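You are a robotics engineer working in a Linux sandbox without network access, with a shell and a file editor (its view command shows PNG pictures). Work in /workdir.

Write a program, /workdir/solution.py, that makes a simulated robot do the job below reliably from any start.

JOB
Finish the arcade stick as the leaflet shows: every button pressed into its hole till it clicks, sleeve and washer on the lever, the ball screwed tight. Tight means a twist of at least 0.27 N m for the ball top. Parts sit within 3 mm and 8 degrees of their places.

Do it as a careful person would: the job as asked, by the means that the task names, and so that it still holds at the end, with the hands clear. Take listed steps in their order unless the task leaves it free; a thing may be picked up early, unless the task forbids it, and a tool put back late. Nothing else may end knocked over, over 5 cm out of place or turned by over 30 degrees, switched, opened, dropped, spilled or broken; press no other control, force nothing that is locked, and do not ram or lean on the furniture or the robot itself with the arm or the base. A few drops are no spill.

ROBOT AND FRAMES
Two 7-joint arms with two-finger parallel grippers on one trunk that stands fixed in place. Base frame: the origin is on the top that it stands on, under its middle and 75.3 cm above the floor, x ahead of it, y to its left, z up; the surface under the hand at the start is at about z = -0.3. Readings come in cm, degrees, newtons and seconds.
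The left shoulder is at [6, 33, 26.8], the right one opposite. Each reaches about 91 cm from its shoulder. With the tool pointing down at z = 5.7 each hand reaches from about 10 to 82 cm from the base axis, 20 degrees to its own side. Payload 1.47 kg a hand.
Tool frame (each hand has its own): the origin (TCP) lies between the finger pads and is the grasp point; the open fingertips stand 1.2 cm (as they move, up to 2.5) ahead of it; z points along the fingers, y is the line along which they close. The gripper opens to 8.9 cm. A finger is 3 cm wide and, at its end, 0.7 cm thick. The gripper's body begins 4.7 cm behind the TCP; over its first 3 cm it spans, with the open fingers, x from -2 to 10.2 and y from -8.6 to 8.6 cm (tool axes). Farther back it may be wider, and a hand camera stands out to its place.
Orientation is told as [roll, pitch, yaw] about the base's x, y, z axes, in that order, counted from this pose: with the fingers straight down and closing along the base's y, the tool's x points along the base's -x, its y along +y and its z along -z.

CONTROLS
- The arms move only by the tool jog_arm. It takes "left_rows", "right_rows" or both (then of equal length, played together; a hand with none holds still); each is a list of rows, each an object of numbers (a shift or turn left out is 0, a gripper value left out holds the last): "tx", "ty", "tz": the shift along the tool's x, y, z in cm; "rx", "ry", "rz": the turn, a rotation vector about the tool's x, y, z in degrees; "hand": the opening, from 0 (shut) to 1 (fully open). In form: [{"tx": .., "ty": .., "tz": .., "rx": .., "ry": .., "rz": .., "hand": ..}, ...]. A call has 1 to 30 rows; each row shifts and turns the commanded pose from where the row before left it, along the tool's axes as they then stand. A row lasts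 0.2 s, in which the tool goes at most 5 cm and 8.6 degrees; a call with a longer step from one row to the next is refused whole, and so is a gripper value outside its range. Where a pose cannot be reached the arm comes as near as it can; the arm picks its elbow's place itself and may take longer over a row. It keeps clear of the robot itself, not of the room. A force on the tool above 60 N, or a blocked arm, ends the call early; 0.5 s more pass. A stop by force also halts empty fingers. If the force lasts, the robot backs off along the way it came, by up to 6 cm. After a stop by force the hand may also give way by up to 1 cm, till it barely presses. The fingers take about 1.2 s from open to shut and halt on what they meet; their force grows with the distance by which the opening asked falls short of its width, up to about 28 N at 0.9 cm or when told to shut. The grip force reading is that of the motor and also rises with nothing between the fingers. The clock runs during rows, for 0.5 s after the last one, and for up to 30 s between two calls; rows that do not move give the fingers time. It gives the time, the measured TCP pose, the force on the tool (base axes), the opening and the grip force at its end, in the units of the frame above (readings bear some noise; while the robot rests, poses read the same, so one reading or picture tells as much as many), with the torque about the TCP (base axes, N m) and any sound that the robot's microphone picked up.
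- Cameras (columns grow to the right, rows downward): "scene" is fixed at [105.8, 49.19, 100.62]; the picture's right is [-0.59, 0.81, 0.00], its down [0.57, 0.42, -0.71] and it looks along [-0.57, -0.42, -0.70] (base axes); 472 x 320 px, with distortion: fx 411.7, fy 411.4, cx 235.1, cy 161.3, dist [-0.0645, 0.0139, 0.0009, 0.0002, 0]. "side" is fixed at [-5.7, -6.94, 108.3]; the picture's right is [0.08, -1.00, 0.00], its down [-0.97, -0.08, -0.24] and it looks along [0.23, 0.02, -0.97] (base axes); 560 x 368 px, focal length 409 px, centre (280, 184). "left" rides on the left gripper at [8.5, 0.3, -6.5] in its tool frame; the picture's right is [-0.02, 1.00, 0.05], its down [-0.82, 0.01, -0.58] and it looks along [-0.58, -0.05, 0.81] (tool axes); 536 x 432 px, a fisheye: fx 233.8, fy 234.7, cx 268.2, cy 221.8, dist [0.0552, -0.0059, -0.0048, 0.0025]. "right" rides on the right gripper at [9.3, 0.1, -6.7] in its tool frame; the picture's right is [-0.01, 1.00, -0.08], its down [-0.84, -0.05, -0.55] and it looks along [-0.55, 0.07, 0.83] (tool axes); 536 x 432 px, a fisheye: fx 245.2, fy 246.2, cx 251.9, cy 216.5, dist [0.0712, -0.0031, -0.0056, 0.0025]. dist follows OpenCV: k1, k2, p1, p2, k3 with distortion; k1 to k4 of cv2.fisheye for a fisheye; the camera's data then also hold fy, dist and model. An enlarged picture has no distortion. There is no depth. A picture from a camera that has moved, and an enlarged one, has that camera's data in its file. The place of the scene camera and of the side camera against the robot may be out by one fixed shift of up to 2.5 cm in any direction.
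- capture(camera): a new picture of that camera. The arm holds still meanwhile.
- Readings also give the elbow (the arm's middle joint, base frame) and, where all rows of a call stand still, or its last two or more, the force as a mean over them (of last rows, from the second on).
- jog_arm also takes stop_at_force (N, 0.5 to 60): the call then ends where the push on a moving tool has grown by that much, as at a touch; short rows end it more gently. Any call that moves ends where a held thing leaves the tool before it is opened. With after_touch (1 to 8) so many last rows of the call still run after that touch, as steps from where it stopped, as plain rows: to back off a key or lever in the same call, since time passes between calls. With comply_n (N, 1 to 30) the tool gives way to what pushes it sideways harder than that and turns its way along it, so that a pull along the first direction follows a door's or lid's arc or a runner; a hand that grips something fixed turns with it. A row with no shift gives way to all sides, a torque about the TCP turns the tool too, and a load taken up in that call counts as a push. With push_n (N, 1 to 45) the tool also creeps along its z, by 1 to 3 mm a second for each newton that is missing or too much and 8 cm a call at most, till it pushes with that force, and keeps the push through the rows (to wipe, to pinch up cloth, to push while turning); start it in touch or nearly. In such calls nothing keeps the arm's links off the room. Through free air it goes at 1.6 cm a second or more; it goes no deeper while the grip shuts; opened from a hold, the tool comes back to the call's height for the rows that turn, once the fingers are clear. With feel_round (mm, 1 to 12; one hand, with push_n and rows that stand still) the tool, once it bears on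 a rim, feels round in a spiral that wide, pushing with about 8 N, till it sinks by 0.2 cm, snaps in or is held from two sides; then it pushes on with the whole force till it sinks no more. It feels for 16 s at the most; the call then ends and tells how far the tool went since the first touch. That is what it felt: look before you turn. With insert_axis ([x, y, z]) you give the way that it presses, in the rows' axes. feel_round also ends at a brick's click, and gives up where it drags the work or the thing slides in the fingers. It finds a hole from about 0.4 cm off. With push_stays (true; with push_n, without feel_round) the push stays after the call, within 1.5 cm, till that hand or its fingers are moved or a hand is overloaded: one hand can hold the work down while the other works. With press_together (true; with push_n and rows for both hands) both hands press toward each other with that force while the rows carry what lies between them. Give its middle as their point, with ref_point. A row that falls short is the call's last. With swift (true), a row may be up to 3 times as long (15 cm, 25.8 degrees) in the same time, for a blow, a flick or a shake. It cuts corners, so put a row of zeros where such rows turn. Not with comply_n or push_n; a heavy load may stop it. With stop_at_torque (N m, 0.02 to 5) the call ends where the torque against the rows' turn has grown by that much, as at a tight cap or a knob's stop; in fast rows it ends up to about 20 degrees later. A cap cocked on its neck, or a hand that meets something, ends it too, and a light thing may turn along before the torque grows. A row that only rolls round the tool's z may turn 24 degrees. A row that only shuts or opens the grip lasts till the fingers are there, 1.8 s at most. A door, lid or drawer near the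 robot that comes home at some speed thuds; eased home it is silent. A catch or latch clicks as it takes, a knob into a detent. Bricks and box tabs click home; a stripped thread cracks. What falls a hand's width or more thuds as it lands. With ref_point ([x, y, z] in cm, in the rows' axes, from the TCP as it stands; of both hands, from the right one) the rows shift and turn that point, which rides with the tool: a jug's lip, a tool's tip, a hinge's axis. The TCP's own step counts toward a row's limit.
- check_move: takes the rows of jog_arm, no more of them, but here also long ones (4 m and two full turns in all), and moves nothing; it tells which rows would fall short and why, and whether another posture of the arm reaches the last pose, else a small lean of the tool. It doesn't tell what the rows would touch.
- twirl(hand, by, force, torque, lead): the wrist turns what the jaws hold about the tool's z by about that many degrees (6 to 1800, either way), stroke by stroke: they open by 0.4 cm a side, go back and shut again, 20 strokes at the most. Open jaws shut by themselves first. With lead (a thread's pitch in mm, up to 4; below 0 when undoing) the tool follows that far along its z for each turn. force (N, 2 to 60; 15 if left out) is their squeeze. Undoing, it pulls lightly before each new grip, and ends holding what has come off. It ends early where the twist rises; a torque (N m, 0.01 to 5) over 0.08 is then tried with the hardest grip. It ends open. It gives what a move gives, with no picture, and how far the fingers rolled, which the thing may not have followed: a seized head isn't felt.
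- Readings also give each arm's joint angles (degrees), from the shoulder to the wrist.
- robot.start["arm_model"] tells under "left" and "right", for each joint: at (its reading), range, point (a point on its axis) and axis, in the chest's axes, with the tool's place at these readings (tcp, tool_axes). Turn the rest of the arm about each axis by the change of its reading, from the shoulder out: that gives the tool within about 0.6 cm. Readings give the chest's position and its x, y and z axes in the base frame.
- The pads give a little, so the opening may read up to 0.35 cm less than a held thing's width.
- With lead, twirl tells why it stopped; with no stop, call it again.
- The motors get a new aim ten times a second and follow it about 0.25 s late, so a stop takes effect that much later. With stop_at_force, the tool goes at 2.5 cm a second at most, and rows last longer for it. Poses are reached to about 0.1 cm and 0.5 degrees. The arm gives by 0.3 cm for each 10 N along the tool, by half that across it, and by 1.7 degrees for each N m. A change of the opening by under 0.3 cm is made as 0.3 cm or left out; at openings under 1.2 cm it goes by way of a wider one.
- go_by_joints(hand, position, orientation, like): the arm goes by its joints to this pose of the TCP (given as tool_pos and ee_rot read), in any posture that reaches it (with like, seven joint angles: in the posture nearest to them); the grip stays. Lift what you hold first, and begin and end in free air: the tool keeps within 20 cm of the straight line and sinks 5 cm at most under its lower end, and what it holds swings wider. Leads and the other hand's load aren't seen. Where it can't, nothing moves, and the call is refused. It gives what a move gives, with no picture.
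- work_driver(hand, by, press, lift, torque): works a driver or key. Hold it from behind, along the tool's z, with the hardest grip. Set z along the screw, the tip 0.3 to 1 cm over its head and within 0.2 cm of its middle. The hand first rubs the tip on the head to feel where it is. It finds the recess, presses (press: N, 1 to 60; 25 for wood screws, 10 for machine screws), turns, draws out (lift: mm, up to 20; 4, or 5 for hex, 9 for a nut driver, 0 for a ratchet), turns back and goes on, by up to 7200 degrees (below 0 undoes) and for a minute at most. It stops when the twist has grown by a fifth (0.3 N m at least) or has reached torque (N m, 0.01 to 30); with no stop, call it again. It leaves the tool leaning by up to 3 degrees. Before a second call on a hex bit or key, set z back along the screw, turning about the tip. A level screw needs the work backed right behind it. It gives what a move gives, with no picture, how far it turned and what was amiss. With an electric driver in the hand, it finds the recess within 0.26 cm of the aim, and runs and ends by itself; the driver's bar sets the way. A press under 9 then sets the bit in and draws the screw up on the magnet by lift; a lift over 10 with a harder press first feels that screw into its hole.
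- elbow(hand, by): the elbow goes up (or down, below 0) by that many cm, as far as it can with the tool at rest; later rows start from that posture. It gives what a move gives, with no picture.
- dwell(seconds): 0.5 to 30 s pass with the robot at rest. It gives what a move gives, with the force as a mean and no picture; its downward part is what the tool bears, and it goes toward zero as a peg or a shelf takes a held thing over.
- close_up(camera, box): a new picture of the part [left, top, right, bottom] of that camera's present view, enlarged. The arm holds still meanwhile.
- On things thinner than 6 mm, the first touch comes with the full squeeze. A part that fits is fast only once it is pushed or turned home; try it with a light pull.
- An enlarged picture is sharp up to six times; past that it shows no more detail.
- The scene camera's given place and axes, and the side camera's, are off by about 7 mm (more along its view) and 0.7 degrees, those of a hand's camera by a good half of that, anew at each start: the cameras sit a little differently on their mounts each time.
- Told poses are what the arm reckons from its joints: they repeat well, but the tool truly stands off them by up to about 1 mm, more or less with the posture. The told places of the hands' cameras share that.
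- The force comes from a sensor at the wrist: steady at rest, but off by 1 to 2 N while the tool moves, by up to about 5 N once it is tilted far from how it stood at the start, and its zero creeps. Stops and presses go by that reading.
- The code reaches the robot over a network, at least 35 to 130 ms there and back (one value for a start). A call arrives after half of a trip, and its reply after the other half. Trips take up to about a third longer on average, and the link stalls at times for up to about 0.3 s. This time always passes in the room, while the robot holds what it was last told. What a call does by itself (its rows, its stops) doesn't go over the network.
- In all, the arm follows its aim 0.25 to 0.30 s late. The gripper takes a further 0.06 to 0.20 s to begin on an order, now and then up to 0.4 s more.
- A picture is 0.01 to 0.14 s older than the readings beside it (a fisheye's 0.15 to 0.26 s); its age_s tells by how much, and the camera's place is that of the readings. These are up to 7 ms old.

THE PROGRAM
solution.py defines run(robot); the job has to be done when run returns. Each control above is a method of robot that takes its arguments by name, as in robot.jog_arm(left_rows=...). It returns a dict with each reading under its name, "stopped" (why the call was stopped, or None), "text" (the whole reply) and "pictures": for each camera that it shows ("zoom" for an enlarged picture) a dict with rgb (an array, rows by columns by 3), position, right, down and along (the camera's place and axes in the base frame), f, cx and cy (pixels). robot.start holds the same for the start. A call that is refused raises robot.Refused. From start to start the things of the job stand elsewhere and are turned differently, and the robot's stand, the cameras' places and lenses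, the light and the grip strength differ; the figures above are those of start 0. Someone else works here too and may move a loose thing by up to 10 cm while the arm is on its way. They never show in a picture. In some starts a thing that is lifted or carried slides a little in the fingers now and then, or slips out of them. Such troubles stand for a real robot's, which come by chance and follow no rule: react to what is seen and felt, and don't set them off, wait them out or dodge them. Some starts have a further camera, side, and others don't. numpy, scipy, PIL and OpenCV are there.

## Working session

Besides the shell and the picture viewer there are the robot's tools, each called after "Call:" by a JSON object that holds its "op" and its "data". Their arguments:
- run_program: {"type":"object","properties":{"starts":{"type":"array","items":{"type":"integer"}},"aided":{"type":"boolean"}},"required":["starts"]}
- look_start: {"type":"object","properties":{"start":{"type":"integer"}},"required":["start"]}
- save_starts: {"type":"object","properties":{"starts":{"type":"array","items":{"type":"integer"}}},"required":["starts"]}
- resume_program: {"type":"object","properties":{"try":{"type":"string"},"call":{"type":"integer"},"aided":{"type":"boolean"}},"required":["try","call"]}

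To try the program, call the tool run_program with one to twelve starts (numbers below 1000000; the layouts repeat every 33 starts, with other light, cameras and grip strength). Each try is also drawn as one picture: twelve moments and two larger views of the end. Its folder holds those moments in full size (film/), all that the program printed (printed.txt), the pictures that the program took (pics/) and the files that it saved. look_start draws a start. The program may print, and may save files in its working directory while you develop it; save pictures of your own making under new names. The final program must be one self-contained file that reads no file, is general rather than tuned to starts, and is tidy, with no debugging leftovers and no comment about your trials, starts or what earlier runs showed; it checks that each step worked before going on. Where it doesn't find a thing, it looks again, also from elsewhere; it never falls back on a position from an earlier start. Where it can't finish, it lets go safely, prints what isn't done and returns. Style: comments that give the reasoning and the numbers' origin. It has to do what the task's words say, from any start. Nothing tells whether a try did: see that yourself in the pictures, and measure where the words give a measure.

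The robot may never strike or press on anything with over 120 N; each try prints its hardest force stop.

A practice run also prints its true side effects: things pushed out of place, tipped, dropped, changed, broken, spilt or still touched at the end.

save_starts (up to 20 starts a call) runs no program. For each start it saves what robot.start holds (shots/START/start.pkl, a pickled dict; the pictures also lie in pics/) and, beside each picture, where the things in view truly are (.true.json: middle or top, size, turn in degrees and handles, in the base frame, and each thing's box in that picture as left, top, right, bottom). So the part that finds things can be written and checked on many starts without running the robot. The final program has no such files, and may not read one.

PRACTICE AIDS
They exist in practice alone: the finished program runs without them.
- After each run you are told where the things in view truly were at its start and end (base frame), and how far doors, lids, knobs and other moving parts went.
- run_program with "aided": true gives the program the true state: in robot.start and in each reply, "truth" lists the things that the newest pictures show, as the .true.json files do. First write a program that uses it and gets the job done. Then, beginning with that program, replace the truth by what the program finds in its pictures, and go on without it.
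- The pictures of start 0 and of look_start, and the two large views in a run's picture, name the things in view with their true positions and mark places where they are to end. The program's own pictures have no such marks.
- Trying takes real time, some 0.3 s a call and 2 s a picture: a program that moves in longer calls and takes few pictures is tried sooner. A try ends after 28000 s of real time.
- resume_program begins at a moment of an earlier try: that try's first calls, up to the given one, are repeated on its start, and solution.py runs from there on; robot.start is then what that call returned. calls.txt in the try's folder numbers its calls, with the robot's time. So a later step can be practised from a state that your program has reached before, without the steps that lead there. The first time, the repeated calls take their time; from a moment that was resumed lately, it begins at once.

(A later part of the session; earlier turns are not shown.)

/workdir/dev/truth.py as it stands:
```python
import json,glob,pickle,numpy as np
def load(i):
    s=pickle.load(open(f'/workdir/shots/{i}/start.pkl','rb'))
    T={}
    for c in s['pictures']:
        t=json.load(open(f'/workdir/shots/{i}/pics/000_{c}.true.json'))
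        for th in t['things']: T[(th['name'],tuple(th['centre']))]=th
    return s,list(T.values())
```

View /workdir/dev/m.png

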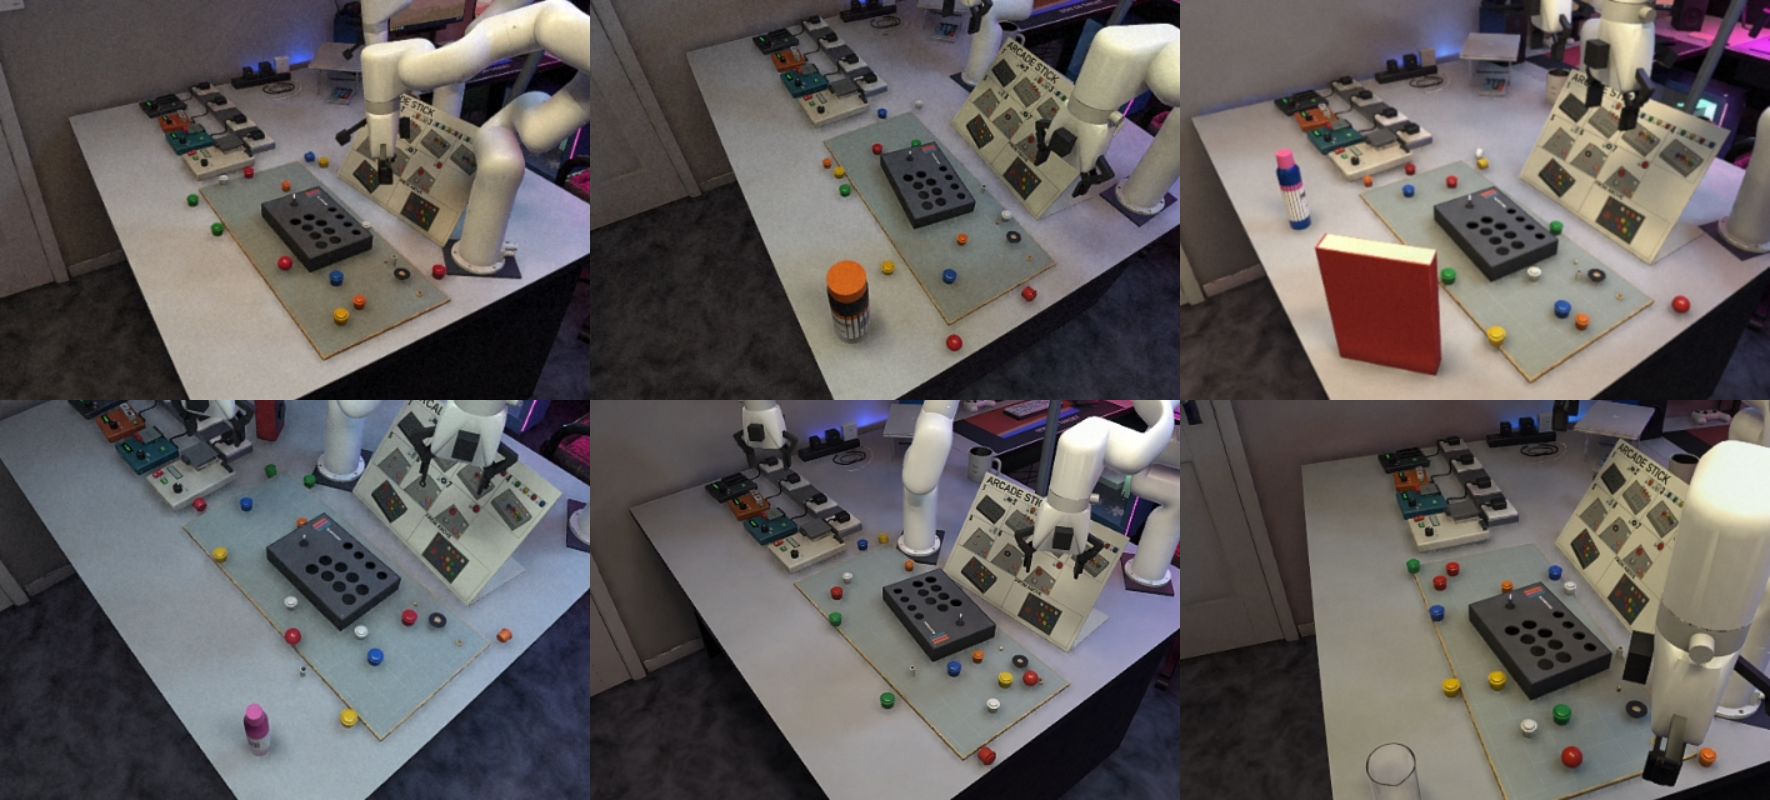

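```bash
cd /workdir; python3 -c "
import cv2,numpy as np,os
ims=[]
for i in [1,2,5,8,10,13,16,27,24]:
    a=cv2.imread(f'shots/{i}/pics/000_side.png'); ims.append(cv2.resize(a,(590,388)))
cv2.imwrite('dev/m.png',np.vstack([np.hstack(ims[:3]),np.hstack(ims[3:6]),np.hstack(ims[6:])]))
import sys; sys.path.insert(0,'dev')
from truth import *
for i in range(33):
    s,T=load(i)
    print(i,[(c,p['rgb'].shape[:2],round(p['f']),np.round(p['position']).astype(int).tolist() if c in('scene','side') else '') for c,p in s['pictures'].items()])
"
```

```text
0 [('scene', (320, 472), 412, [106, 49, 101]), ('right', (432, 536), 245, ''), ('left', (432, 536), 234, ''), ('side', (368, 560), 409, [-6, -7, 108])]
1 [('scene', (320, 472), 424, [38, 135, 84]), ('right', (432, 536), 243, ''), ('left', (432, 536), 265, ''), ('side', (368, 560), 342, [55, 55, 108])]
2 [('scene', (320, 472), 326, [102, 57, 82]), ('right', (432, 536), 231, ''), ('left', (432, 536), 227, ''), ('side', (368, 560), 373, [87, -9, 106])]
3 [('scene', (320, 472), 381, [97, 64, 72]), ('right', (432, 536), 245, ''), ('left', (432, 536), 228, ''), ('side', (368, 560), 416, [83, 7, 102])]
4 [('scene', (320, 472), 412, [96, 65, 108]), ('right', (432, 536), 236, ''), ('left', (432, 536), 236, ''), ('side', (368, 560), 506, [71, -11, 105])]
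5 [('scene', (320, 472), 383, [93, 90, 67]), ('right', (432, 536), 238, ''), ('left', (432, 536), 262, ''), ('side', (368, 560), 337, [86, 41, 104])]
6 [('scene', (320, 472), 408, [101, 67, 101]), ('right', (432, 536), 246, ''), ('left', (432, 536), 258, ''), ('side', (368, 560), 433, [89, 2, 97])]
7 [('scene', (320, 472), 321, [78, -76, 82]), ('right', (432, 536), 264, ''), ('left', (432, 536), 250, ''), ('side', (368, 560), 506, [95, -17, 144])]
8 [('scene', (320, 472), 402, [108, -9, 90]), ('right', (432, 536), 253, ''), ('left', (432, 536), 250, ''), ('side', (368, 560), 506, [91, -56, 138])]
9 [('scene', (320, 472), 385, [80, -45, 85]), ('right', (432, 536), 231, ''), ('left', (432, 536), 240, ''), ('side', (368, 560), 437, [79, 19, 98])]
10 [('scene', (320, 472), 428, [139, -10, 93]), ('right', (432, 536), 254, ''), ('left', (432, 536), 238, ''), ('side', (368, 560), 487, [57, -50, 105])]
11 [('scene', (320, 472), 352, [78, 63, 68]), ('right', (432, 536), 271, ''), ('left', (432, 536), 231, ''), ('side', (368, 560), 463, [86, 11, 94])]
12 [('scene', (320, 472), 420, [126, -24, 72]), ('right', (432, 536), 226, ''), ('left', (432, 536), 234, ''), ('side', (368, 560), 444, [92, 18, 103])]
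13 [('scene', (320, 472), 428, [23, 109, 75]), ('right', (432, 536), 246, ''), ('left', (432, 536), 264, ''), ('side', (368, 560), 431, [61, 55, 108])]
14 [('scene', (320, 472), 401, [115, -11, 70]), ('right', (432, 536), 238, ''), ('left', (432, 536), 227, ''), ('side', (368, 560), 354, [56, -6, 99])]
15 [('scene', (320, 472), 416, [100, 78, 111]), ('right', (432, 536), 245, ''), ('left', (432, 536), 241, ''), ('side', (368, 560), 492, [81, 5, 102])]
16 [('scene', (320, 472), 406, [-26, 21, 79]), ('right', (432, 536), 254, ''), ('left', (432, 536), 250, ''), ('side', (368, 560), 475, [5, -23, 105])]
17 [('scene', (320, 472), 416, [111, 54, 62]), ('right', (432, 536), 239, ''), ('left', (432, 536), 241, ''), ('side', (368, 560), 431, [70, 0, 108])]
18 [('scene', (320, 472), 344, [97, 48, 89]), ('right', (432, 536), 243, ''), ('left', (432, 536), 229, ''), ('side', (368, 560), 506, [106, -8, 132])]
19 [('scene', (320, 472), 337, [105, 46, 90]), ('right', (432, 536), 248, ''), ('left', (432, 536), 233, ''), ('side', (368, 560), 506, [101, -38, 136])]
20 [('scene', (320, 472), 345, [88, 78, 74]), ('right', (432, 536), 263, ''), ('left', (432, 536), 246, ''), ('side', (368, 560), 506, [119, 10, 147])]
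21 [('scene', (320, 472), 364, [98, 52, 88]), ('right', (432, 536), 254, ''), ('left', (432, 536), 247, ''), ('side', (368, 560), 372, [85, -3, 106])]
22 [('scene', (320, 472), 420, [119, -44, 67]), ('right', (432, 536), 253, ''), ('left', (432, 536), 248, ''), ('side', (368, 560), 482, [82, 12, 107])]
23 [('scene', (320, 472), 420, [100, -73, 93]), ('right', (432, 536), 246, ''), ('left', (432, 536), 238, ''), ('side', (368, 560), 441, [86, 14, 100])]
24 [('scene', (320, 472), 375, [72, 73, 75]), ('right', (432, 536), 241, ''), ('left', (432, 536), 259, ''), ('side', (368, 560), 475, [92, 15, 99])]
25 [('scene', (320, 472), 342, [84, 94, 88]), ('right', (432, 536), 246, ''), ('left', (432, 536), 236, ''), ('side', (368, 560), 419, [100, 41, 110])]
26 [('scene', (320, 472), 401, [96, 6, 74]), ('right', (432, 536), 222, ''), ('left', (432, 536), 247, ''), ('side', (368, 560), 452, [60, -43, 101])]
27 [('scene', (320, 472), 379, [87, 75, 68]), ('right', (432, 536), 251, ''), ('left', (432, 536), 255, ''), ('side', (368, 560), 356, [72, -13, 104])]
28 [('scene', (320, 472), 330, [101, -16, 68]), ('right', (432, 536), 258, ''), ('left', (432, 536), 228, ''), ('side', (368, 560), 363, [51, 13, 103])]
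29 [('scene', (320, 472), 356, [99, -69, 66]), ('right', (432, 536), 235, ''), ('left', (432, 536), 257, ''), ('side', (368, 560), 438, [83, -19, 104])]
30 [('scene', (320, 472), 341, [86, 72, 79]), ('right', (432, 536), 246, ''), ('left', (432, 536), 241, ''), ('side', (368, 560), 361, [83, 19, 101])]
31 [('scene', (320, 472), 316, [73, 93, 81]), ('right', (432, 536), 242, ''), ('left', (432, 536), 246, ''), ('side', (368, 560), 493, [82, 34, 112])]
32 [('scene', (320, 472), 424, [127, 83, 85]), ('right', (432, 536), 228, ''), ('left', (432, 536), 246, ''), ('side', (368, 560), 450, [81, 21, 101])]
```

View /workdir/dev/m.png

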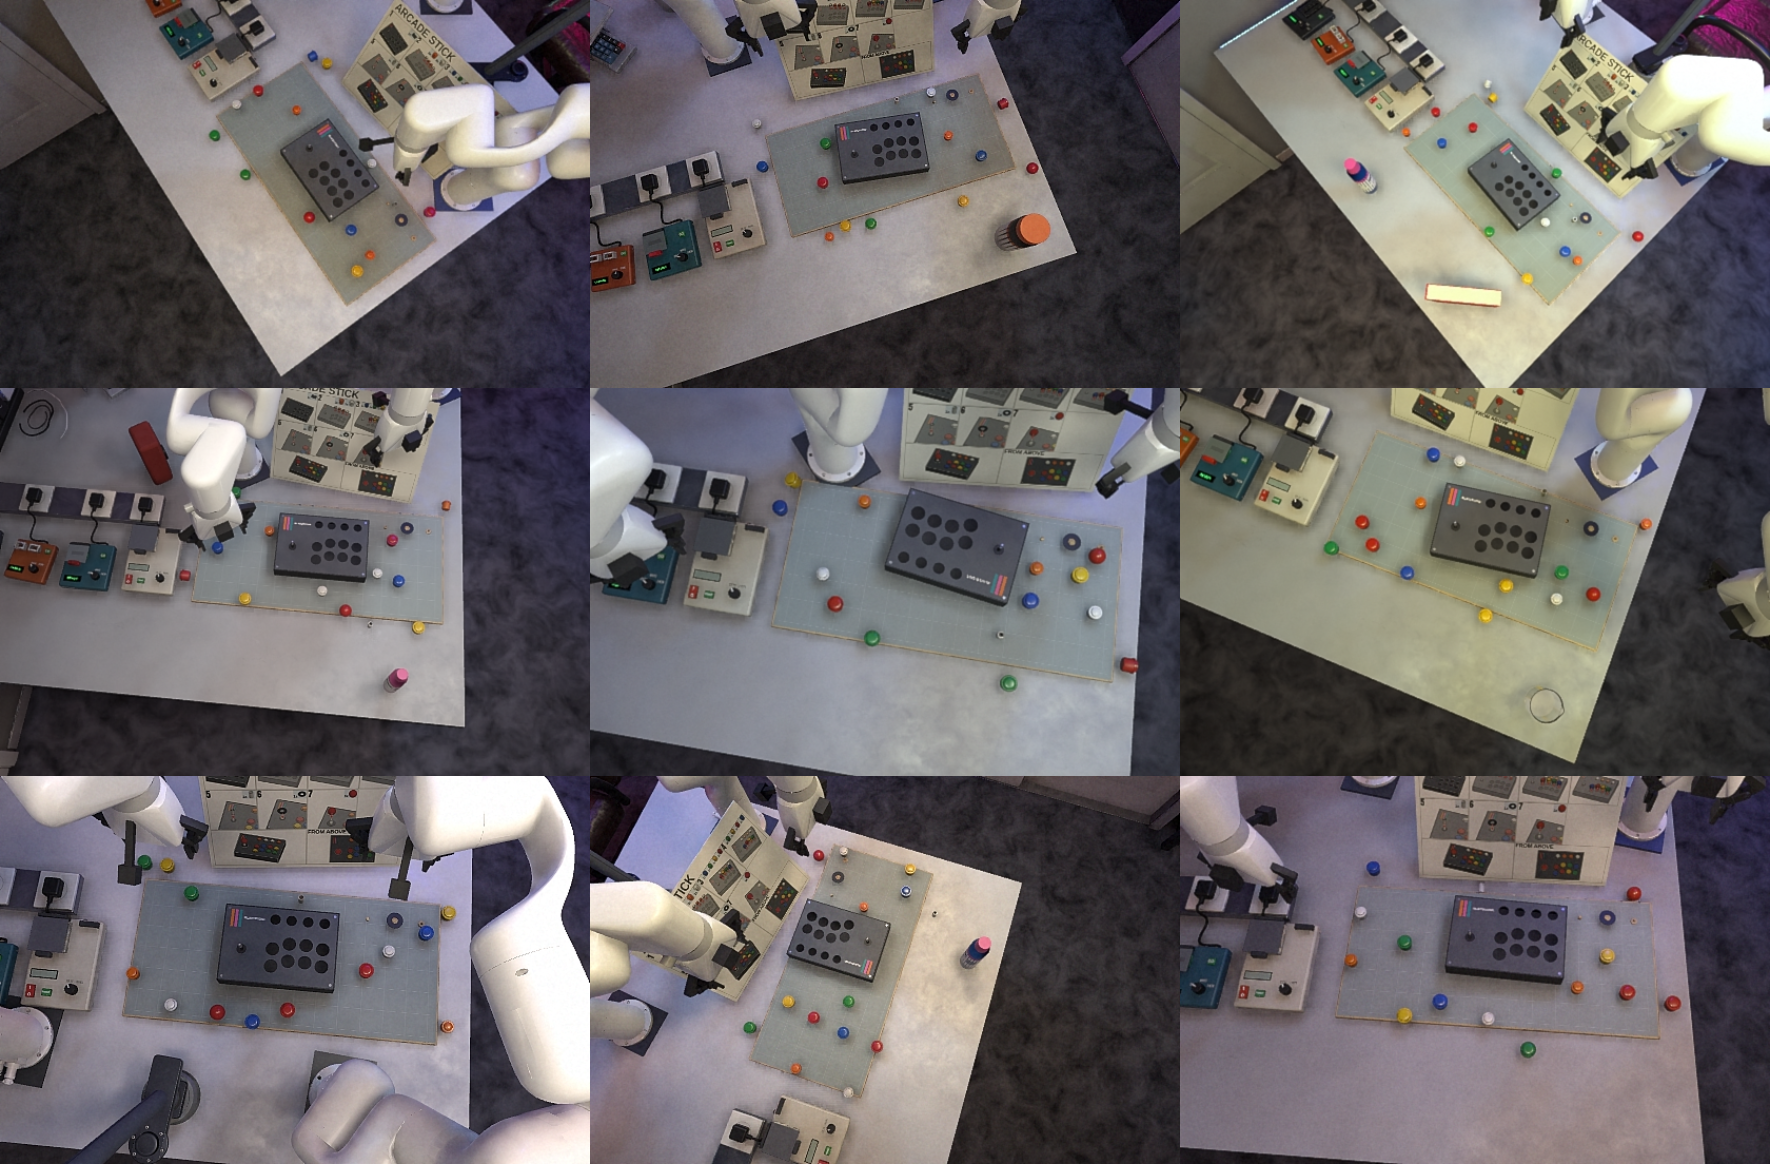

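Call:
{"op": "look_start", "data": {"start": 5}}

```text
time_s: 0.0
left_tool_pos: [45.47, 27.87, 33.37]
left_ee_rot: [-0.2, 0.1, 0.2]
left_wrist_force: [0.0, 0.0, 0.0]
left_torque: [0.0, 0.0, 0.0]
left_grip_width: 8.87
left_gripper_force: 0.0
left_joint angles: [94.6, -47.3, -58.1, 112.6, -38.6, 95.5, -137.1]
left_elbow: [12.0, 52.21, 48.69]
right_tool_pos: [38.48, -7.34, 32.94]
right_ee_rot: [0.0, 0.0, -0.1]
right_wrist_force: [0.0, 0.0, 0.0]
right_torque: [0.0, 0.0, 0.0]
right_grip_width: 8.87
right_gripper_force: 0.0
right_joint angles: [42.4, -12.7, -3.5, 113.7, -0.8, 79.0, -140.9]
right_elbow: [5.21, -34.07, 56.49]
chest position: [0.0, 0.01, 26.81]
chest axes: [[1.0, 0.0, 0.0], [0.0, 1.0, 0.0], [0.0, 0.0, 1.0]]
pictures: runs/003_start5/pics/000_scene.png, runs/003_start5/pics/000_right.png, runs/003_start5/pics/000_left.png, runs/003_start5/pics/000_side.png
```

View /workdir/runs/003_start5/pics/000_scene.png

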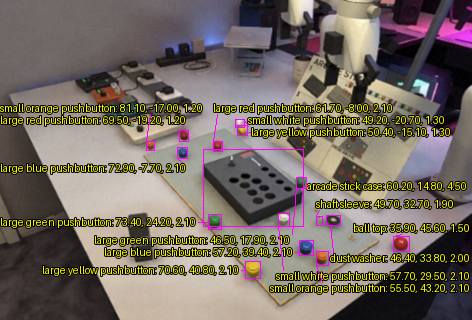

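```bash
cd /workdir; cat > solution.py <<'E'
import pickle, time
def run(robot):
    out=[]
    for cam,box in [('scene',[270,50,440,215]),('scene',[270,50,360,130]),('scene',[340,80,430,160]),('scene',[270,110,350,190]),('scene',[320,140,400,215]),('scene',[195,140,310,230]),('side',[265,130,370,225]),('scene',[290,195,370,255]),('scene',[200,110,280,165])]:
        t=time.time()
        r=robot.close_up(camera=cam,box=box)
        print(r['text'][:1500] if not out else '', time.time()-t, r.keys())
        for c,p in r['pictures'].items(): print(c,{a:(b if a!='rgb' else b.shape) for a,b in p.items()})
        out.append(r)
E
```

```text
(no output)
```

Call:
{"op": "run_program", "data": {"starts": [5], "aided": true}}

```text
start 5: the program ran to its end; ended at 1 s after 9 calls; force stops 0; side effects: none; picture: runs/004_start5/film.png
truly, at the start (base frame, cm): arcade stick case middle [60.2, 14.8, 4.5], turned 100.0 degrees; shaft sleeve middle [49.7, 32.7, 1.9], turned 32.0 degrees; dust washer middle [46.4, 33.8, 2.0], turned -65.0 degrees; large red pushbutton middle [69.5, -19.2, 1.2], turned 63.0 degrees; large yellow pushbutton middle [50.4, -15.1, 1.3], turned -70.0 degrees; large green pushbutton middle [46.5, 17.9, 2.1], turned 14.0 degrees; large blue pushbutton middle [72.9, -7.7, 2.1], turned -1.0 degrees; large blue pushbutton middle [57.2, 39.4, 2.1], turned 96.0 degrees; large red pushbutton middle [61.7, -8.0, 2.1], turned 17.0 degrees; large yellow pushbutton middle [70.6, 40.8, 2.1], turned -147.0 degrees; large green pushbutton middle [73.4, 24.2, 2.1], turned 61.0 degrees; small white pushbutton middle [57.7, 29.5, 2.1], turned -97.0 degrees; small orange pushbutton middle [81.1, -17.0, 1.2], turned -78.0 degrees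; small orange pushbutton middle [55.5, 43.2, 2.1], turned 26.0 degrees; small white pushbutton middle [49.2, -20.7, 1.3], turned 145.0 degrees; ball top middle [35.9, 45.6, 1.5], turned -41.0 degrees
truly, at the end (base frame, cm): arcade stick case middle [60.2, 14.8, 4.5], turned 100.0 degrees; shaft sleeve middle [49.7, 32.7, 1.9], turned 32.0 degrees; dust washer middle [46.4, 33.8, 2.0], turned -65.0 degrees; large red pushbutton middle [69.5, -19.2, 1.2], turned 63.0 degrees; large yellow pushbutton middle [50.4, -15.1, 1.3], turned -70.0 degrees; large green pushbutton middle [46.5, 17.9, 2.1], turned 14.0 degrees; large blue pushbutton middle [72.9, -7.7, 2.1], turned -1.0 degrees; large blue pushbutton middle [57.2, 39.4, 2.1], turned 96.0 degrees; large red pushbutton middle [61.7, -8.0, 2.1], turned 17.0 degrees; large yellow pushbutton middle [70.6, 40.8, 2.1], turned -147.0 degrees; large green pushbutton middle [73.4, 24.2, 2.1], turned 61.0 degrees; small white pushbutton middle [57.7, 29.5, 2.1], turned -97.0 degrees; small orange pushbutton middle [81.1, -17.0, 1.2], turned -78.0 degrees; small orange pushbutton middle [55.5, 43.2, 2.1], turned 26.0 degrees; small white pushbutton middle [49.2, -20.7, 1.3], turned 145.0 degrees; ball top middle [35.9, 45.6, 1.5], turned -41.0 degrees
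 'right': array([-0.9379,  0.347 ,  0.    ]), 'down': array([ 0.1937,  0.5234, -0.8298]), 'along': array([-0.288 , -0.7782, -0.558 ]), 'f': 1511.0, 'cx': -380.3, 'cy': 324.5, 'age_s': 0.041, 'rgb': (319, 472, 3)}
 0.2856175899505615 dict_keys(['stopped', 'text', '3.97 times; it has an f, cx and cy of its own', 'truth', 'pictures'])
zoom {'position': array([92.77, 89.71, 66.58]), 'right': array([-0.9379,  0.347 ,  0.    ]), 'down': array([ 0.1937,  0.5234, -0.8298]), 'along': array([-0.288 , -0.7782, -0.558 ]), 'f': 1520.4, 'cx': -81.8, 'cy': 205.0, 'age_s': 0.021, 'rgb': (319, 472, 3)}
 0.2546520233154297 dict_keys(['stopped', 'text', '4.22 times; it has an f, cx and cy of its own', 'truth', 'pictures'])
zoom {'position': array([92.77, 89.71, 66.58]), 'right': array([-0.9379,  0.347 ,  0.    ]), 'down': array([ 0.1937,  0.5234, -0.8298]), 'along': array([-0.288 , -0.7782, -0.558 ]), 'f': 1616.6, 'cx': -315.8, 'cy': 90.9, 'age_s': 0.024, 'rgb': (319, 472, 3)}
 0.2942378520965576 dict_keys(['stopped', 'text', '3.53 times; it has an f, cx and cy of its own', 'truth', 'pictures'])
zoom {'position': array([92.77, 89.71, 66.58]), 'right': array([-0.9379,  0.347 ,  0.    ]), 'down': array([ 0.1937,  0.5234, -0.8298]), 'along': array([-0.288 , -0.7782, -0.558 ]), 'f': 1353.7, 'cx': 156.9, 'cy': 76.0, 'age_s': 0.027, 'rgb': (319, 472, 3)}
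 0.34169960021972656 dict_keys(['stopped', 'text', '3.87 times; it has an f, cx and cy of its own', 'truth', 'pictures'])
zoom {'position': array([ 86.07,  41.49, 104.44]), 'right': array([-0.8817,  0.4719,  0.    ]), 'down': array([ 0.4482,  0.8375, -0.3125]), 'along': array([-0.1475, -0.2755, -0.9499]), 'f': 1305.2, 'cx': 134.7, 'cy': 209.2, 'age_s': 0.032, 'rgb': (368, 560, 3)}
 0.29996490478515625 dict_keys(['stopped', 'text', '5.25 times; it has an f, cx and cy of its own', 'truth', 'pictures'])
zoom {'position': array([92.77, 89.71, 66.58]), 'right': array([-0.9379,  0.347 ,  0.    ]), 'down': array([ 0.1937,  0.5234, -0.8298]), 'along': array([-0.288 , -0.7782, -0.558 ]), 'f': 2011.8, 'cx': -291.4, 'cy': -176.3, 'age_s': 0.044, 'rgb': (319, 472, 3)}
 0.32846570014953613 dict_keys(['stopped', 'text', '5.79 times; it has an f, cx and cy of its own', 'truth', 'pictures'])
zoom {'position': array([92.77, 89.71, 66.58]), 'right': array([-0.9379,  0.347 ,  0.    ]), 'down': array([ 0.1937,  0.5234, -0.8298]), 'along': array([-0.288 , -0.7782, -0.558 ]), 'f': 2220.3, 'cx': 179.5, 'cy': 298.4, 'age_s': 0.047, 'rgb': (319, 472, 3)}
```

```bash
cd /workdir; ls -R runs/004_start5; head -c 2500 runs/004_start5/printed.txt; cat runs/004_start5/calls.txt; cat > dev/mont.py <<'E'
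import cv2,numpy as np,sys
def mont(ims,cols=3,w=590,out='/workdir/dev/m.png',labels=None):
    ims=[cv2.imread(a) if isinstance(a,str) else a for a in ims]
    ims=[cv2.resize(a,(w,int(round(a.shape[0]*w/a.shape[1]))),interpolation=cv2.INTER_CUBIC if w>a.shape[1] else cv2.INTER_AREA) for a in ims]
    h=max(a.shape[0] for a in ims)
    ims=[np.pad(a,((0,h-a.shape[0]),(0,0),(0,0))) for a in ims]
    if labels:
        for a,l in zip(ims,labels): cv2.putText(a,str(l),(3,14),cv2.FONT_HERSHEY_SIMPLEX,0.45,(0,0,0),3); cv2.putText(a,str(l),(3,14),cv2.FONT_HERSHEY_SIMPLEX,0.45,(0,255,255),1)
    while len(ims)%cols: ims.append(np.zeros_like(ims[0]))
    cv2.imwrite(out,np.vstack([np.hstack(ims[i:i+cols]) for i in range(0,len(ims),cols)]))
if __name__=='__main__':
    mont(sys.argv[3:],int(sys.argv[1]),int(sys.argv[2]),labels=[a.split('/')[-1] for a in sys.argv[3:]])
E
python3 dev/mont.py 3 590 runs/004_start5/pics/*zoom.png
```

```text
runs/004_start5:
calls.txt
film
film.png
pics
printed.txt
solution.py

runs/004_start5/film:
00_0s.png
01_0s.png
02_0s.png
03_0s.png
04_0s.png
05_0s.png
06_1s.png
07_1s.png
08_1s.png
09_1s.png
10_1s.png
11_1s.png

runs/004_start5/pics:
000_left.json
000_left.png
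000_right.json
000_right.png
000_scene.json
000_scene.png
000_side.json
000_side.png
001_zoom.json
001_zoom.png
002_zoom.json
002_zoom.png
003_zoom.json
003_zoom.png
004_zoom.json
004_zoom.png
005_zoom.json
005_zoom.png
006_zoom.json
006_zoom.png
007_zoom.json
007_zoom.png
008_zoom.json
008_zoom.png
009_zoom.json
009_zoom.png
1.91 times; it has an f, cx and cy of its own 0.6207988262176514 dict_keys(['stopped', 'text', '1.91 times; it has an f, cx and cy of its own', 'truth', 'pictures'])
zoom {'position': array([92.77, 89.71, 66.58]), 'right': array([-0.9379,  0.347 ,  0.    ]), 'down': array([ 0.1937,  0.5234, -0.8298]), 'along': array([-0.288 , -0.7782, -0.558 ]), 'f': 731.2, 'cx': -2.0, 'cy': 215.2, 'age_s': 0.034, 'rgb': (319, 472, 3)}
 0.39754581451416016 dict_keys(['stopped', 'text', '3.95 times; it has an f, cx and cy of its own', 'truth', 'pictures'])
zoom {'position': array([92.77, 89.71, 66.58]), 'right': array([-0.9379,  0.347 ,  0.    ]), 'down': array([ 0.1937,  0.5234, -0.8298]), 'along': array([-0.288 , -0.7782, -0.558 ]), 'f': 1512.5, 'cx': -100.9, 'cy': 443.0, 'age_s': 0.038, 'rgb': (319, 472, 3)}
 0.27570104598999023 dict_keys(['stopped', 'text', '3.94 times; it has an f, cx and cy of its own', 'truth', 'pictures'])
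zoom {'position': array([92.77, 89.71, 66.58]), 'right': array([-0.9379,  0.347 ,  0.    ]), 'down': array([ 0.1937,  0.5234, -0.8298]), 'along': array([-0.288 , -0.7782, -0.558 ]), 'f': 1511.0, 'cx': -380.3, 'cy': 324.5, 'age_s': 0.041, 'rgb': (319, 472, 3)}
 0.2856175899505615 dict_keys(['stopped', 'text', '3.97 times; it has an f, cx and cy of its own', 'truth', 'pictures'])
zoom {'position': array([92.77, 89.71, 66.58]), 'right': array([-0.9379,  0.347 ,  0.    ]), 'down': array([ 0.1937,  0.5234, -0.8298]), 'along': array([-0.288 , -0.7782, -0.558 ]), 'f': 1520.4, 'cx': -81.8, 'cy': 205.0, 'age_s': 0.021, 'rgb': (319, 472, 3)}
 0.2546520233154297 dict_keys(['stopped', 'text', '4.22 times; it has an f, cx and cy of its own', 'truth', 'pictures'])
zoom {'position': array([92.77, 89.71, 66.58]), 'right': array([-0.9379,  0.347 ,  0.    ]), 'down': array([ 0.1937,  0.5234, -0.8298]), 'along': array([-0.288 , -0.7782, -0.558 ]), 'f': 1616.6, 'cx': -315.8, 'cy': 90.9, 'age_s': 0.024, 'rgb': (319, 472, 3)}
 0.2942378520965576 dict_keys(['stopped', 'text', '3.53 times; it has an f, cx and cy of its own', 'truth', 'pictures'])
zoom {'position': array([92.77, 89.71, 66.58]), 'right': array([-0.9379,  0.347 ,  0.    ]), 'down': array([ 0.1937,  0.5234, -0.8298]), 'along': array([-0.288 , -0.7782, -0.558 ]), 'f': 1353.7, 'cx': 156.9, 'cy': 76.0, 'age_s': 0.027, 'rgb': (319, 472, 3)}
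 0.34169960021972656 dict_keys(['stopped', 'text', '3.87 times; it has an f, cx and cy of its own', 'truth', 'pictures'])
zoom {'position': array([ 86.07,  41.49, 104.44]), '1 0.1 s close_up
2 0.1 s close_up
3 0.2 s close_up
4 0.3 s close_up
5 0.4 s close_up
6 0.4 s close_up
7 0.5 s close_up
8 0.6 s close_up
9 0.7 s close_up
```

View /workdir/dev/m.png

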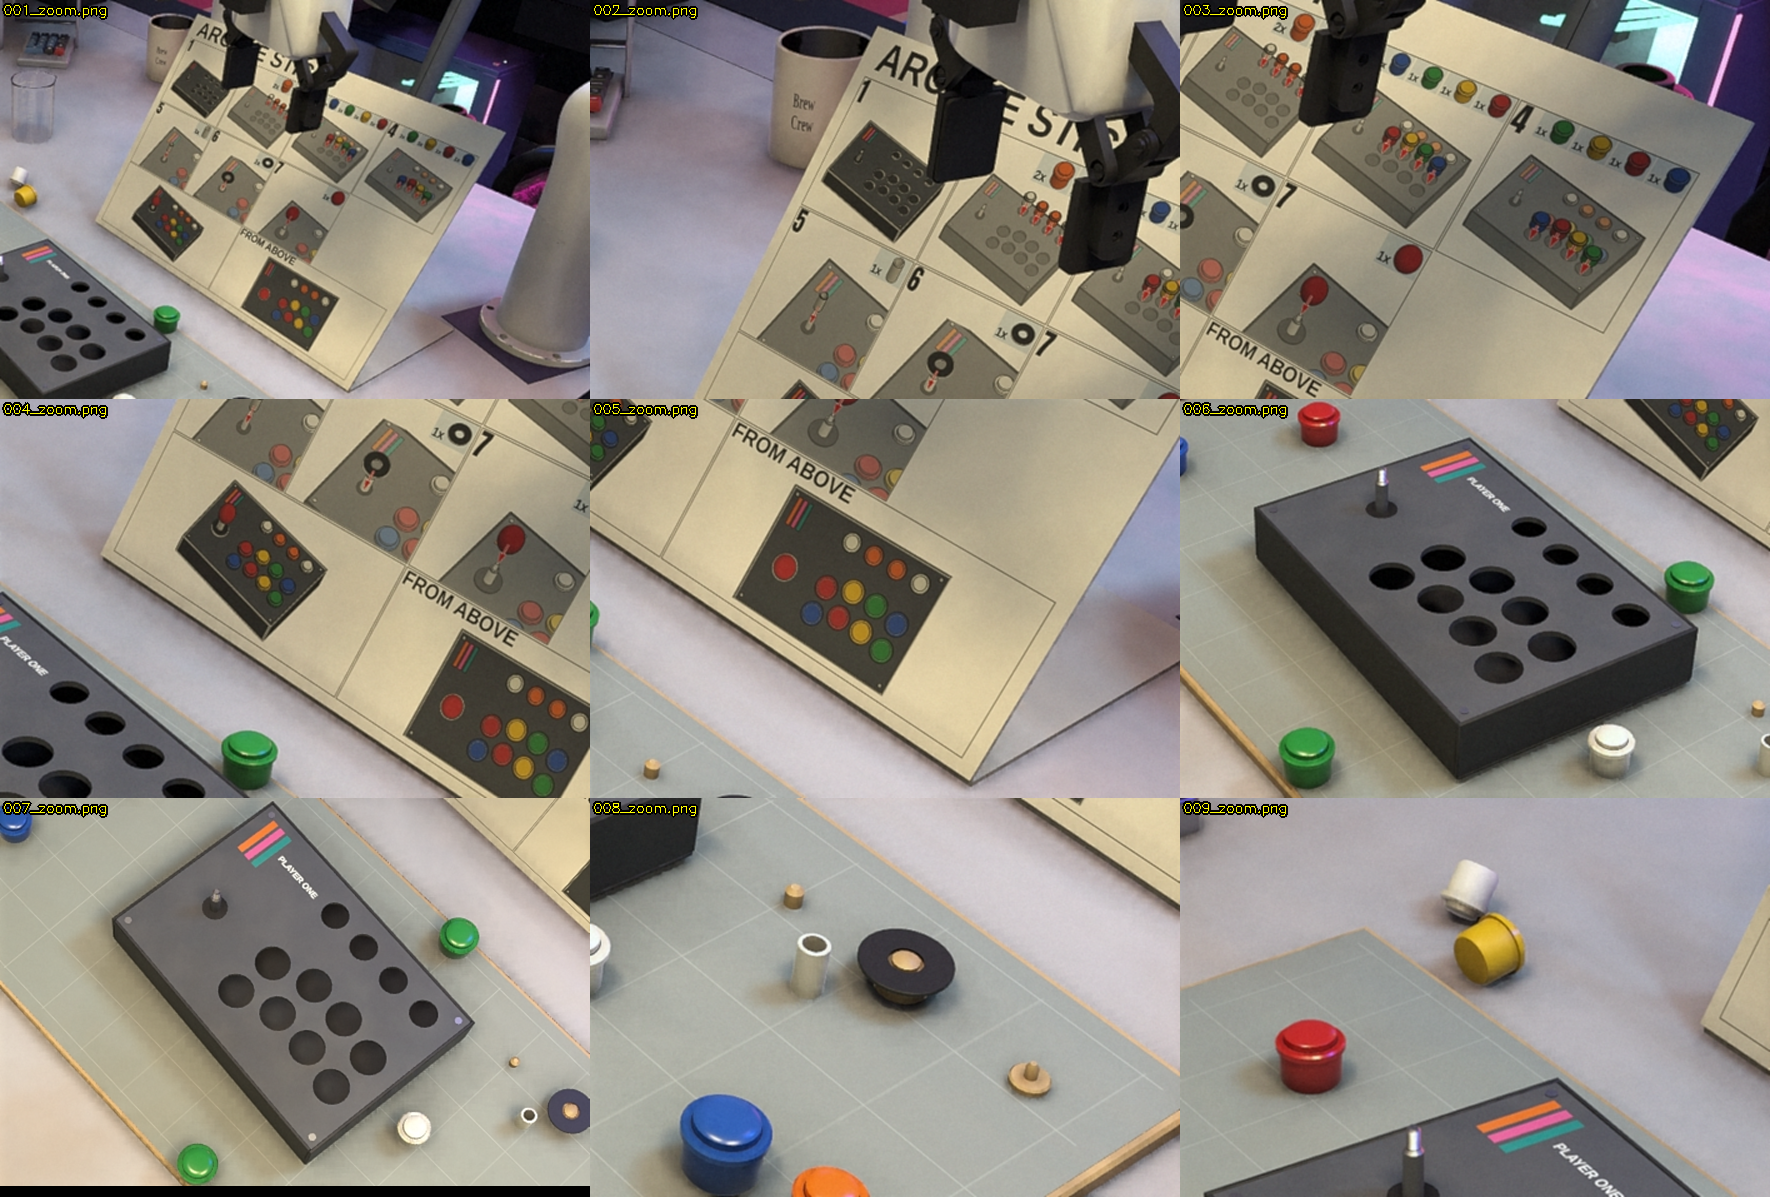

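```bash
cd /workdir; cat > dev/base0.py <<'E'
import numpy as np, cv2, pickle, time, os, sys
from scipy.spatial.transform import Rotation as Rot
R0=np.diag([-1.,1,-1])
def Rz(a): return Rot.from_euler('z',a,degrees=True).as_matrix()
def Ry(a): return Rot.from_euler('y',a,degrees=True).as_matrix()
def Rx(a): return Rot.from_euler('x',a,degrees=True).as_matrix()
def down(yaw,lean=0): return Rz(yaw)@R0@Ry(lean)
def project(c,P):
    P=np.atleast_2d(P); R=np.array([c['right'],c['down'],c['along']]); q=(P-np.array(c['position']))@R.T
    f=c['f']; fy=c.get('fy',f); m=c.get('model')
    if m=='fisheye':
        r=np.hypot(q[:,0],q[:,1])+1e-9; th=np.arctan2(r,q[:,2]); k=c['dist']; t2=th*th
        d=th*(1+t2*(k[0]+t2*(k[1]+t2*(k[2]+t2*k[3]))))/r; x,y=q[:,0]*d,q[:,1]*d
    else:
        x,y=q[:,0]/q[:,2],q[:,1]/q[:,2]
        if m=='radial':
            k1,k2,p1,p2,k3=c['dist']; r2=x*x+y*y; g=1+r2*(k1+r2*(k2+r2*k3))
            x,y=x*g+2*p1*x*y+p2*(r2+2*x*x),y*g+p1*(r2+2*y*y)+2*p2*x*y
    return np.c_[c['cx']+f*x,c['cy']+fy*y]
class Bot:
    def __init__(s,robot):
        s.r=robot; s.st=dict(robot.start); s.log=[]; s.cams={k:{a:b for a,b in v.items() if a!='rgb'} for k,v in robot.start.get('pictures',{}).items()}
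        s.mount={}
        for h in('left','right'):
            if h not in s.cams: s.cams[h]={a:b for a,b in robot.capture(camera=h)['pictures'][h].items() if a!='rgb'}
        if 'left_tool_pos' not in s.st: s.call('dwell',seconds=.5)
        for h in('left','right'):
            p,R=s.pose(h); c=s.cams[h]; s.mount[h]=(R.T@(c['position']-p),R.T@np.array([c['right'],c['down'],c['along']]).T)
        s.truth=robot.start.get('truth')
    def pose(s,h): return np.array(s.st[h+'_tool_pos']),Rot.from_euler('xyz',s.st[h+'_ee_rot'],degrees=True).as_matrix()@R0
    def call(s,name,v=False,**k):
        t=time.time(); r=getattr(s.r,name)(**k); s.st.update(r)
        if r.get('truth'): s.truth=r['truth']
        if v:
            h=k.get('hand') or ('left' if 'left_rows' in k else 'right' if 'right_rows' in k else v)
            extra=[l for l in r['text'].split('\n') if not l.startswith(('left_','right_','chest','time_s'))]
            print(name,'t=%.1f'%s.st['time_s'],'(%.1fs)'%(time.time()-t),*[s.st[h+x] for x in('_tool_pos','_ee_rot','_wrist_force','_torque','_grip_width','_gripper_force')],r['stopped'],extra,list(r.get('pictures',{})))
        return r
    def rows(s,h,p,R,hand=None,step=4.5,turn=8):
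        p0,Q=s.pose(h); p=np.array(p,float); w=Rot.from_matrix(Q.T@R).as_rotvec(degrees=True)
        if np.linalg.norm(w)>5 and abs(w[2])>.7*np.linalg.norm(w):
            j=s.st[h+'_joint angles'][6]+w[2]*(1 if h=='right' else -1)
            if abs(j)>170: w=w-w/np.linalg.norm(w)*360
        n=int(max(1,np.ceil(np.linalg.norm(p-p0)/step),np.ceil(np.linalg.norm(w)/turn))); out=[]
        for i in range(n):
            d=Q.T@(p-p0)/n; row=dict(zip(('tx','ty','tz','rx','ry','rz'),map(float,[*d,*(w/n)])))
            if hand is not None: row['hand']=hand
            out.append(row); Q=Q@Rot.from_rotvec(w/n,degrees=True).as_matrix()
        return out
    def move(s,h,p,R=None,hand=None,v=False,step=4.5,**k):
        if R is None: R=s.pose(h)[1]
        rows=s.rows(h,p,R,hand,step)
        for i in range(0,len(rows),30): r=s.call('jog_arm',v,**{h+'_rows':rows[i:i+30]},**k)
        return r
    def jog(s,h,rows,v=True,**k): return s.call('jog_arm',v,**{h+'_rows':rows},**k)
    def cam(s,h):
        c=dict(s.cams[h])
        if h in s.mount:
            p,R=s.pose(h); t,M=s.mount[h]; c['position']=p+R@t; c['right'],c['down'],c['along']=(R@M).T
        return c
    def snap(s,h,tag=''):
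        r=s.call('capture',camera=h); return s.keep(h,r['pictures'][h],tag,r)
    def keep(s,h,p,tag,r):
        p=dict(p,tag=tag,cam=h,truth=r.get('truth'),state={k:v for k,v in s.st.items() if k.startswith(('left_','right_'))}); s.log.append(p); return p
    def zoom(s,h,P,rad,tag=''):
        c=s.cam(h); u=project(c,np.array(P))[0]; r=c['f']*rad/np.linalg.norm(np.array(P)-c['position'])
        try: r=s.call('close_up',camera=h,box=[int(u[0]-r),int(u[1]-r),int(u[0]+r),int(u[1]+r)])
        except s.r.Refused as e: print('refused',e); return
        return s.keep(h,r['pictures']['zoom'],tag,r)
    def save(s): pickle.dump(s.log,open('log.pkl','wb'))
    def thing(s,name,T=None): return [t for t in (T or s.truth) if name in t['name']]
E
cat dev/base0.py - > solution.py <<'E'
def run(robot):
    print(os.getcwd(),os.listdir('.'),os.cpu_count(),sys.version)
    b=Bot(robot); T=b.truth; print(T[0])
    c=b.thing('case')[0]; C=np.array(c['centre']); top=C+[0,0,0.3]
    h='left'
    b.move(h,b.pose(h)[0]*[1,1,0]+[0,0,33],v=True)
    for yaw,z,lean in [(60,22,0),(120,20,0),(180,20,0),(240,20,0),(180,22,-20),(120,22,-25),(120,15,10)]:
        R=down(yaw,lean); p=C*[1,1,0]+[0,0,z]+down(yaw)[:,0]*(3 if lean>=0 else -5)
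        b.move(h,p,R,v=True); print(b.st[h+'_joint angles'])
        b.snap(h,'case'); b.zoom(h,top,13,'case')
    Rc=Rz(c['yaw']); lev=C+Rc@[-8,0,1.5]
    for yaw in (120,180,250):
        R=down(yaw); b.move(h,lev+R[:,0]*4+[0,0,7],R,v=True); b.zoom(h,lev,4,'lever')
    # finger length by touch on the free corner of the panel
    spot=C+Rc@[-7,-5.5,0]; R=down(c['yaw']+90)
    for hand in (0,.15,.35,.55,.75):
        b.move(h,spot*[1,1,0]+[0,0,13],R,hand=hand); b.jog(h,[{'hand':hand}]); b.snap(h,'fingers')
        b.move(h,spot*[1,1,0]+[0,0,8.5],R)
        b.jog(h,[{'tz':.15}]*30,stop_at_force=3); b.call('dwell',h,seconds=.5)
    b.move(h,spot*[1,1,0]+[0,0,16],R,hand=1)
    for t in T:
        P=np.array(t['centre'])
        if P[1]>-5 and 'case' not in t['name'] and P[0]>42:
            print(t)
            for yaw,off,z in ((120,5,6),(200,-1,8)):
                R=down(yaw); b.move(h,P+R[:,0]*off+[0,0,14],R); b.move(h,P+R[:,0]*off+[0,0,z+2],R); b.zoom(h,P,3.2,t['name']); b.move(h,P+R[:,0]*off+[0,0,14],R)
    b.save()
E
python3 - <<'E'
import sys; sys.path.insert(0,'/workdir/dev')
from truth import *; from base0 import *; from mont import mont
ims=[]
for i in range(33):
    s,T=load(i); c=s['pictures']['side']
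    X,Y=np.meshgrid(np.linspace(105,-10,290),np.linspace(80,-80,400),indexing='ij')
    uv=project(c,np.c_[X.ravel(),Y.ravel(),0*X.ravel()]).reshape(290,400,2).astype('f4')
    ims.append(cv2.remap(c['rgb'][...,::-1],uv,None,cv2.INTER_LINEAR))
    if [t['name'] for t in T if 'push' in t['name']]!=[t['name'] for t in load(0)[1] if 'push' in t['name']]: print('order differs',i)
mont(ims[:20],5,400,'/workdir/dev/m.png',range(20)); mont(ims[20:],5,400,'/workdir/dev/m2.png',range(20,33))
E
```

```text
order differs 16
```

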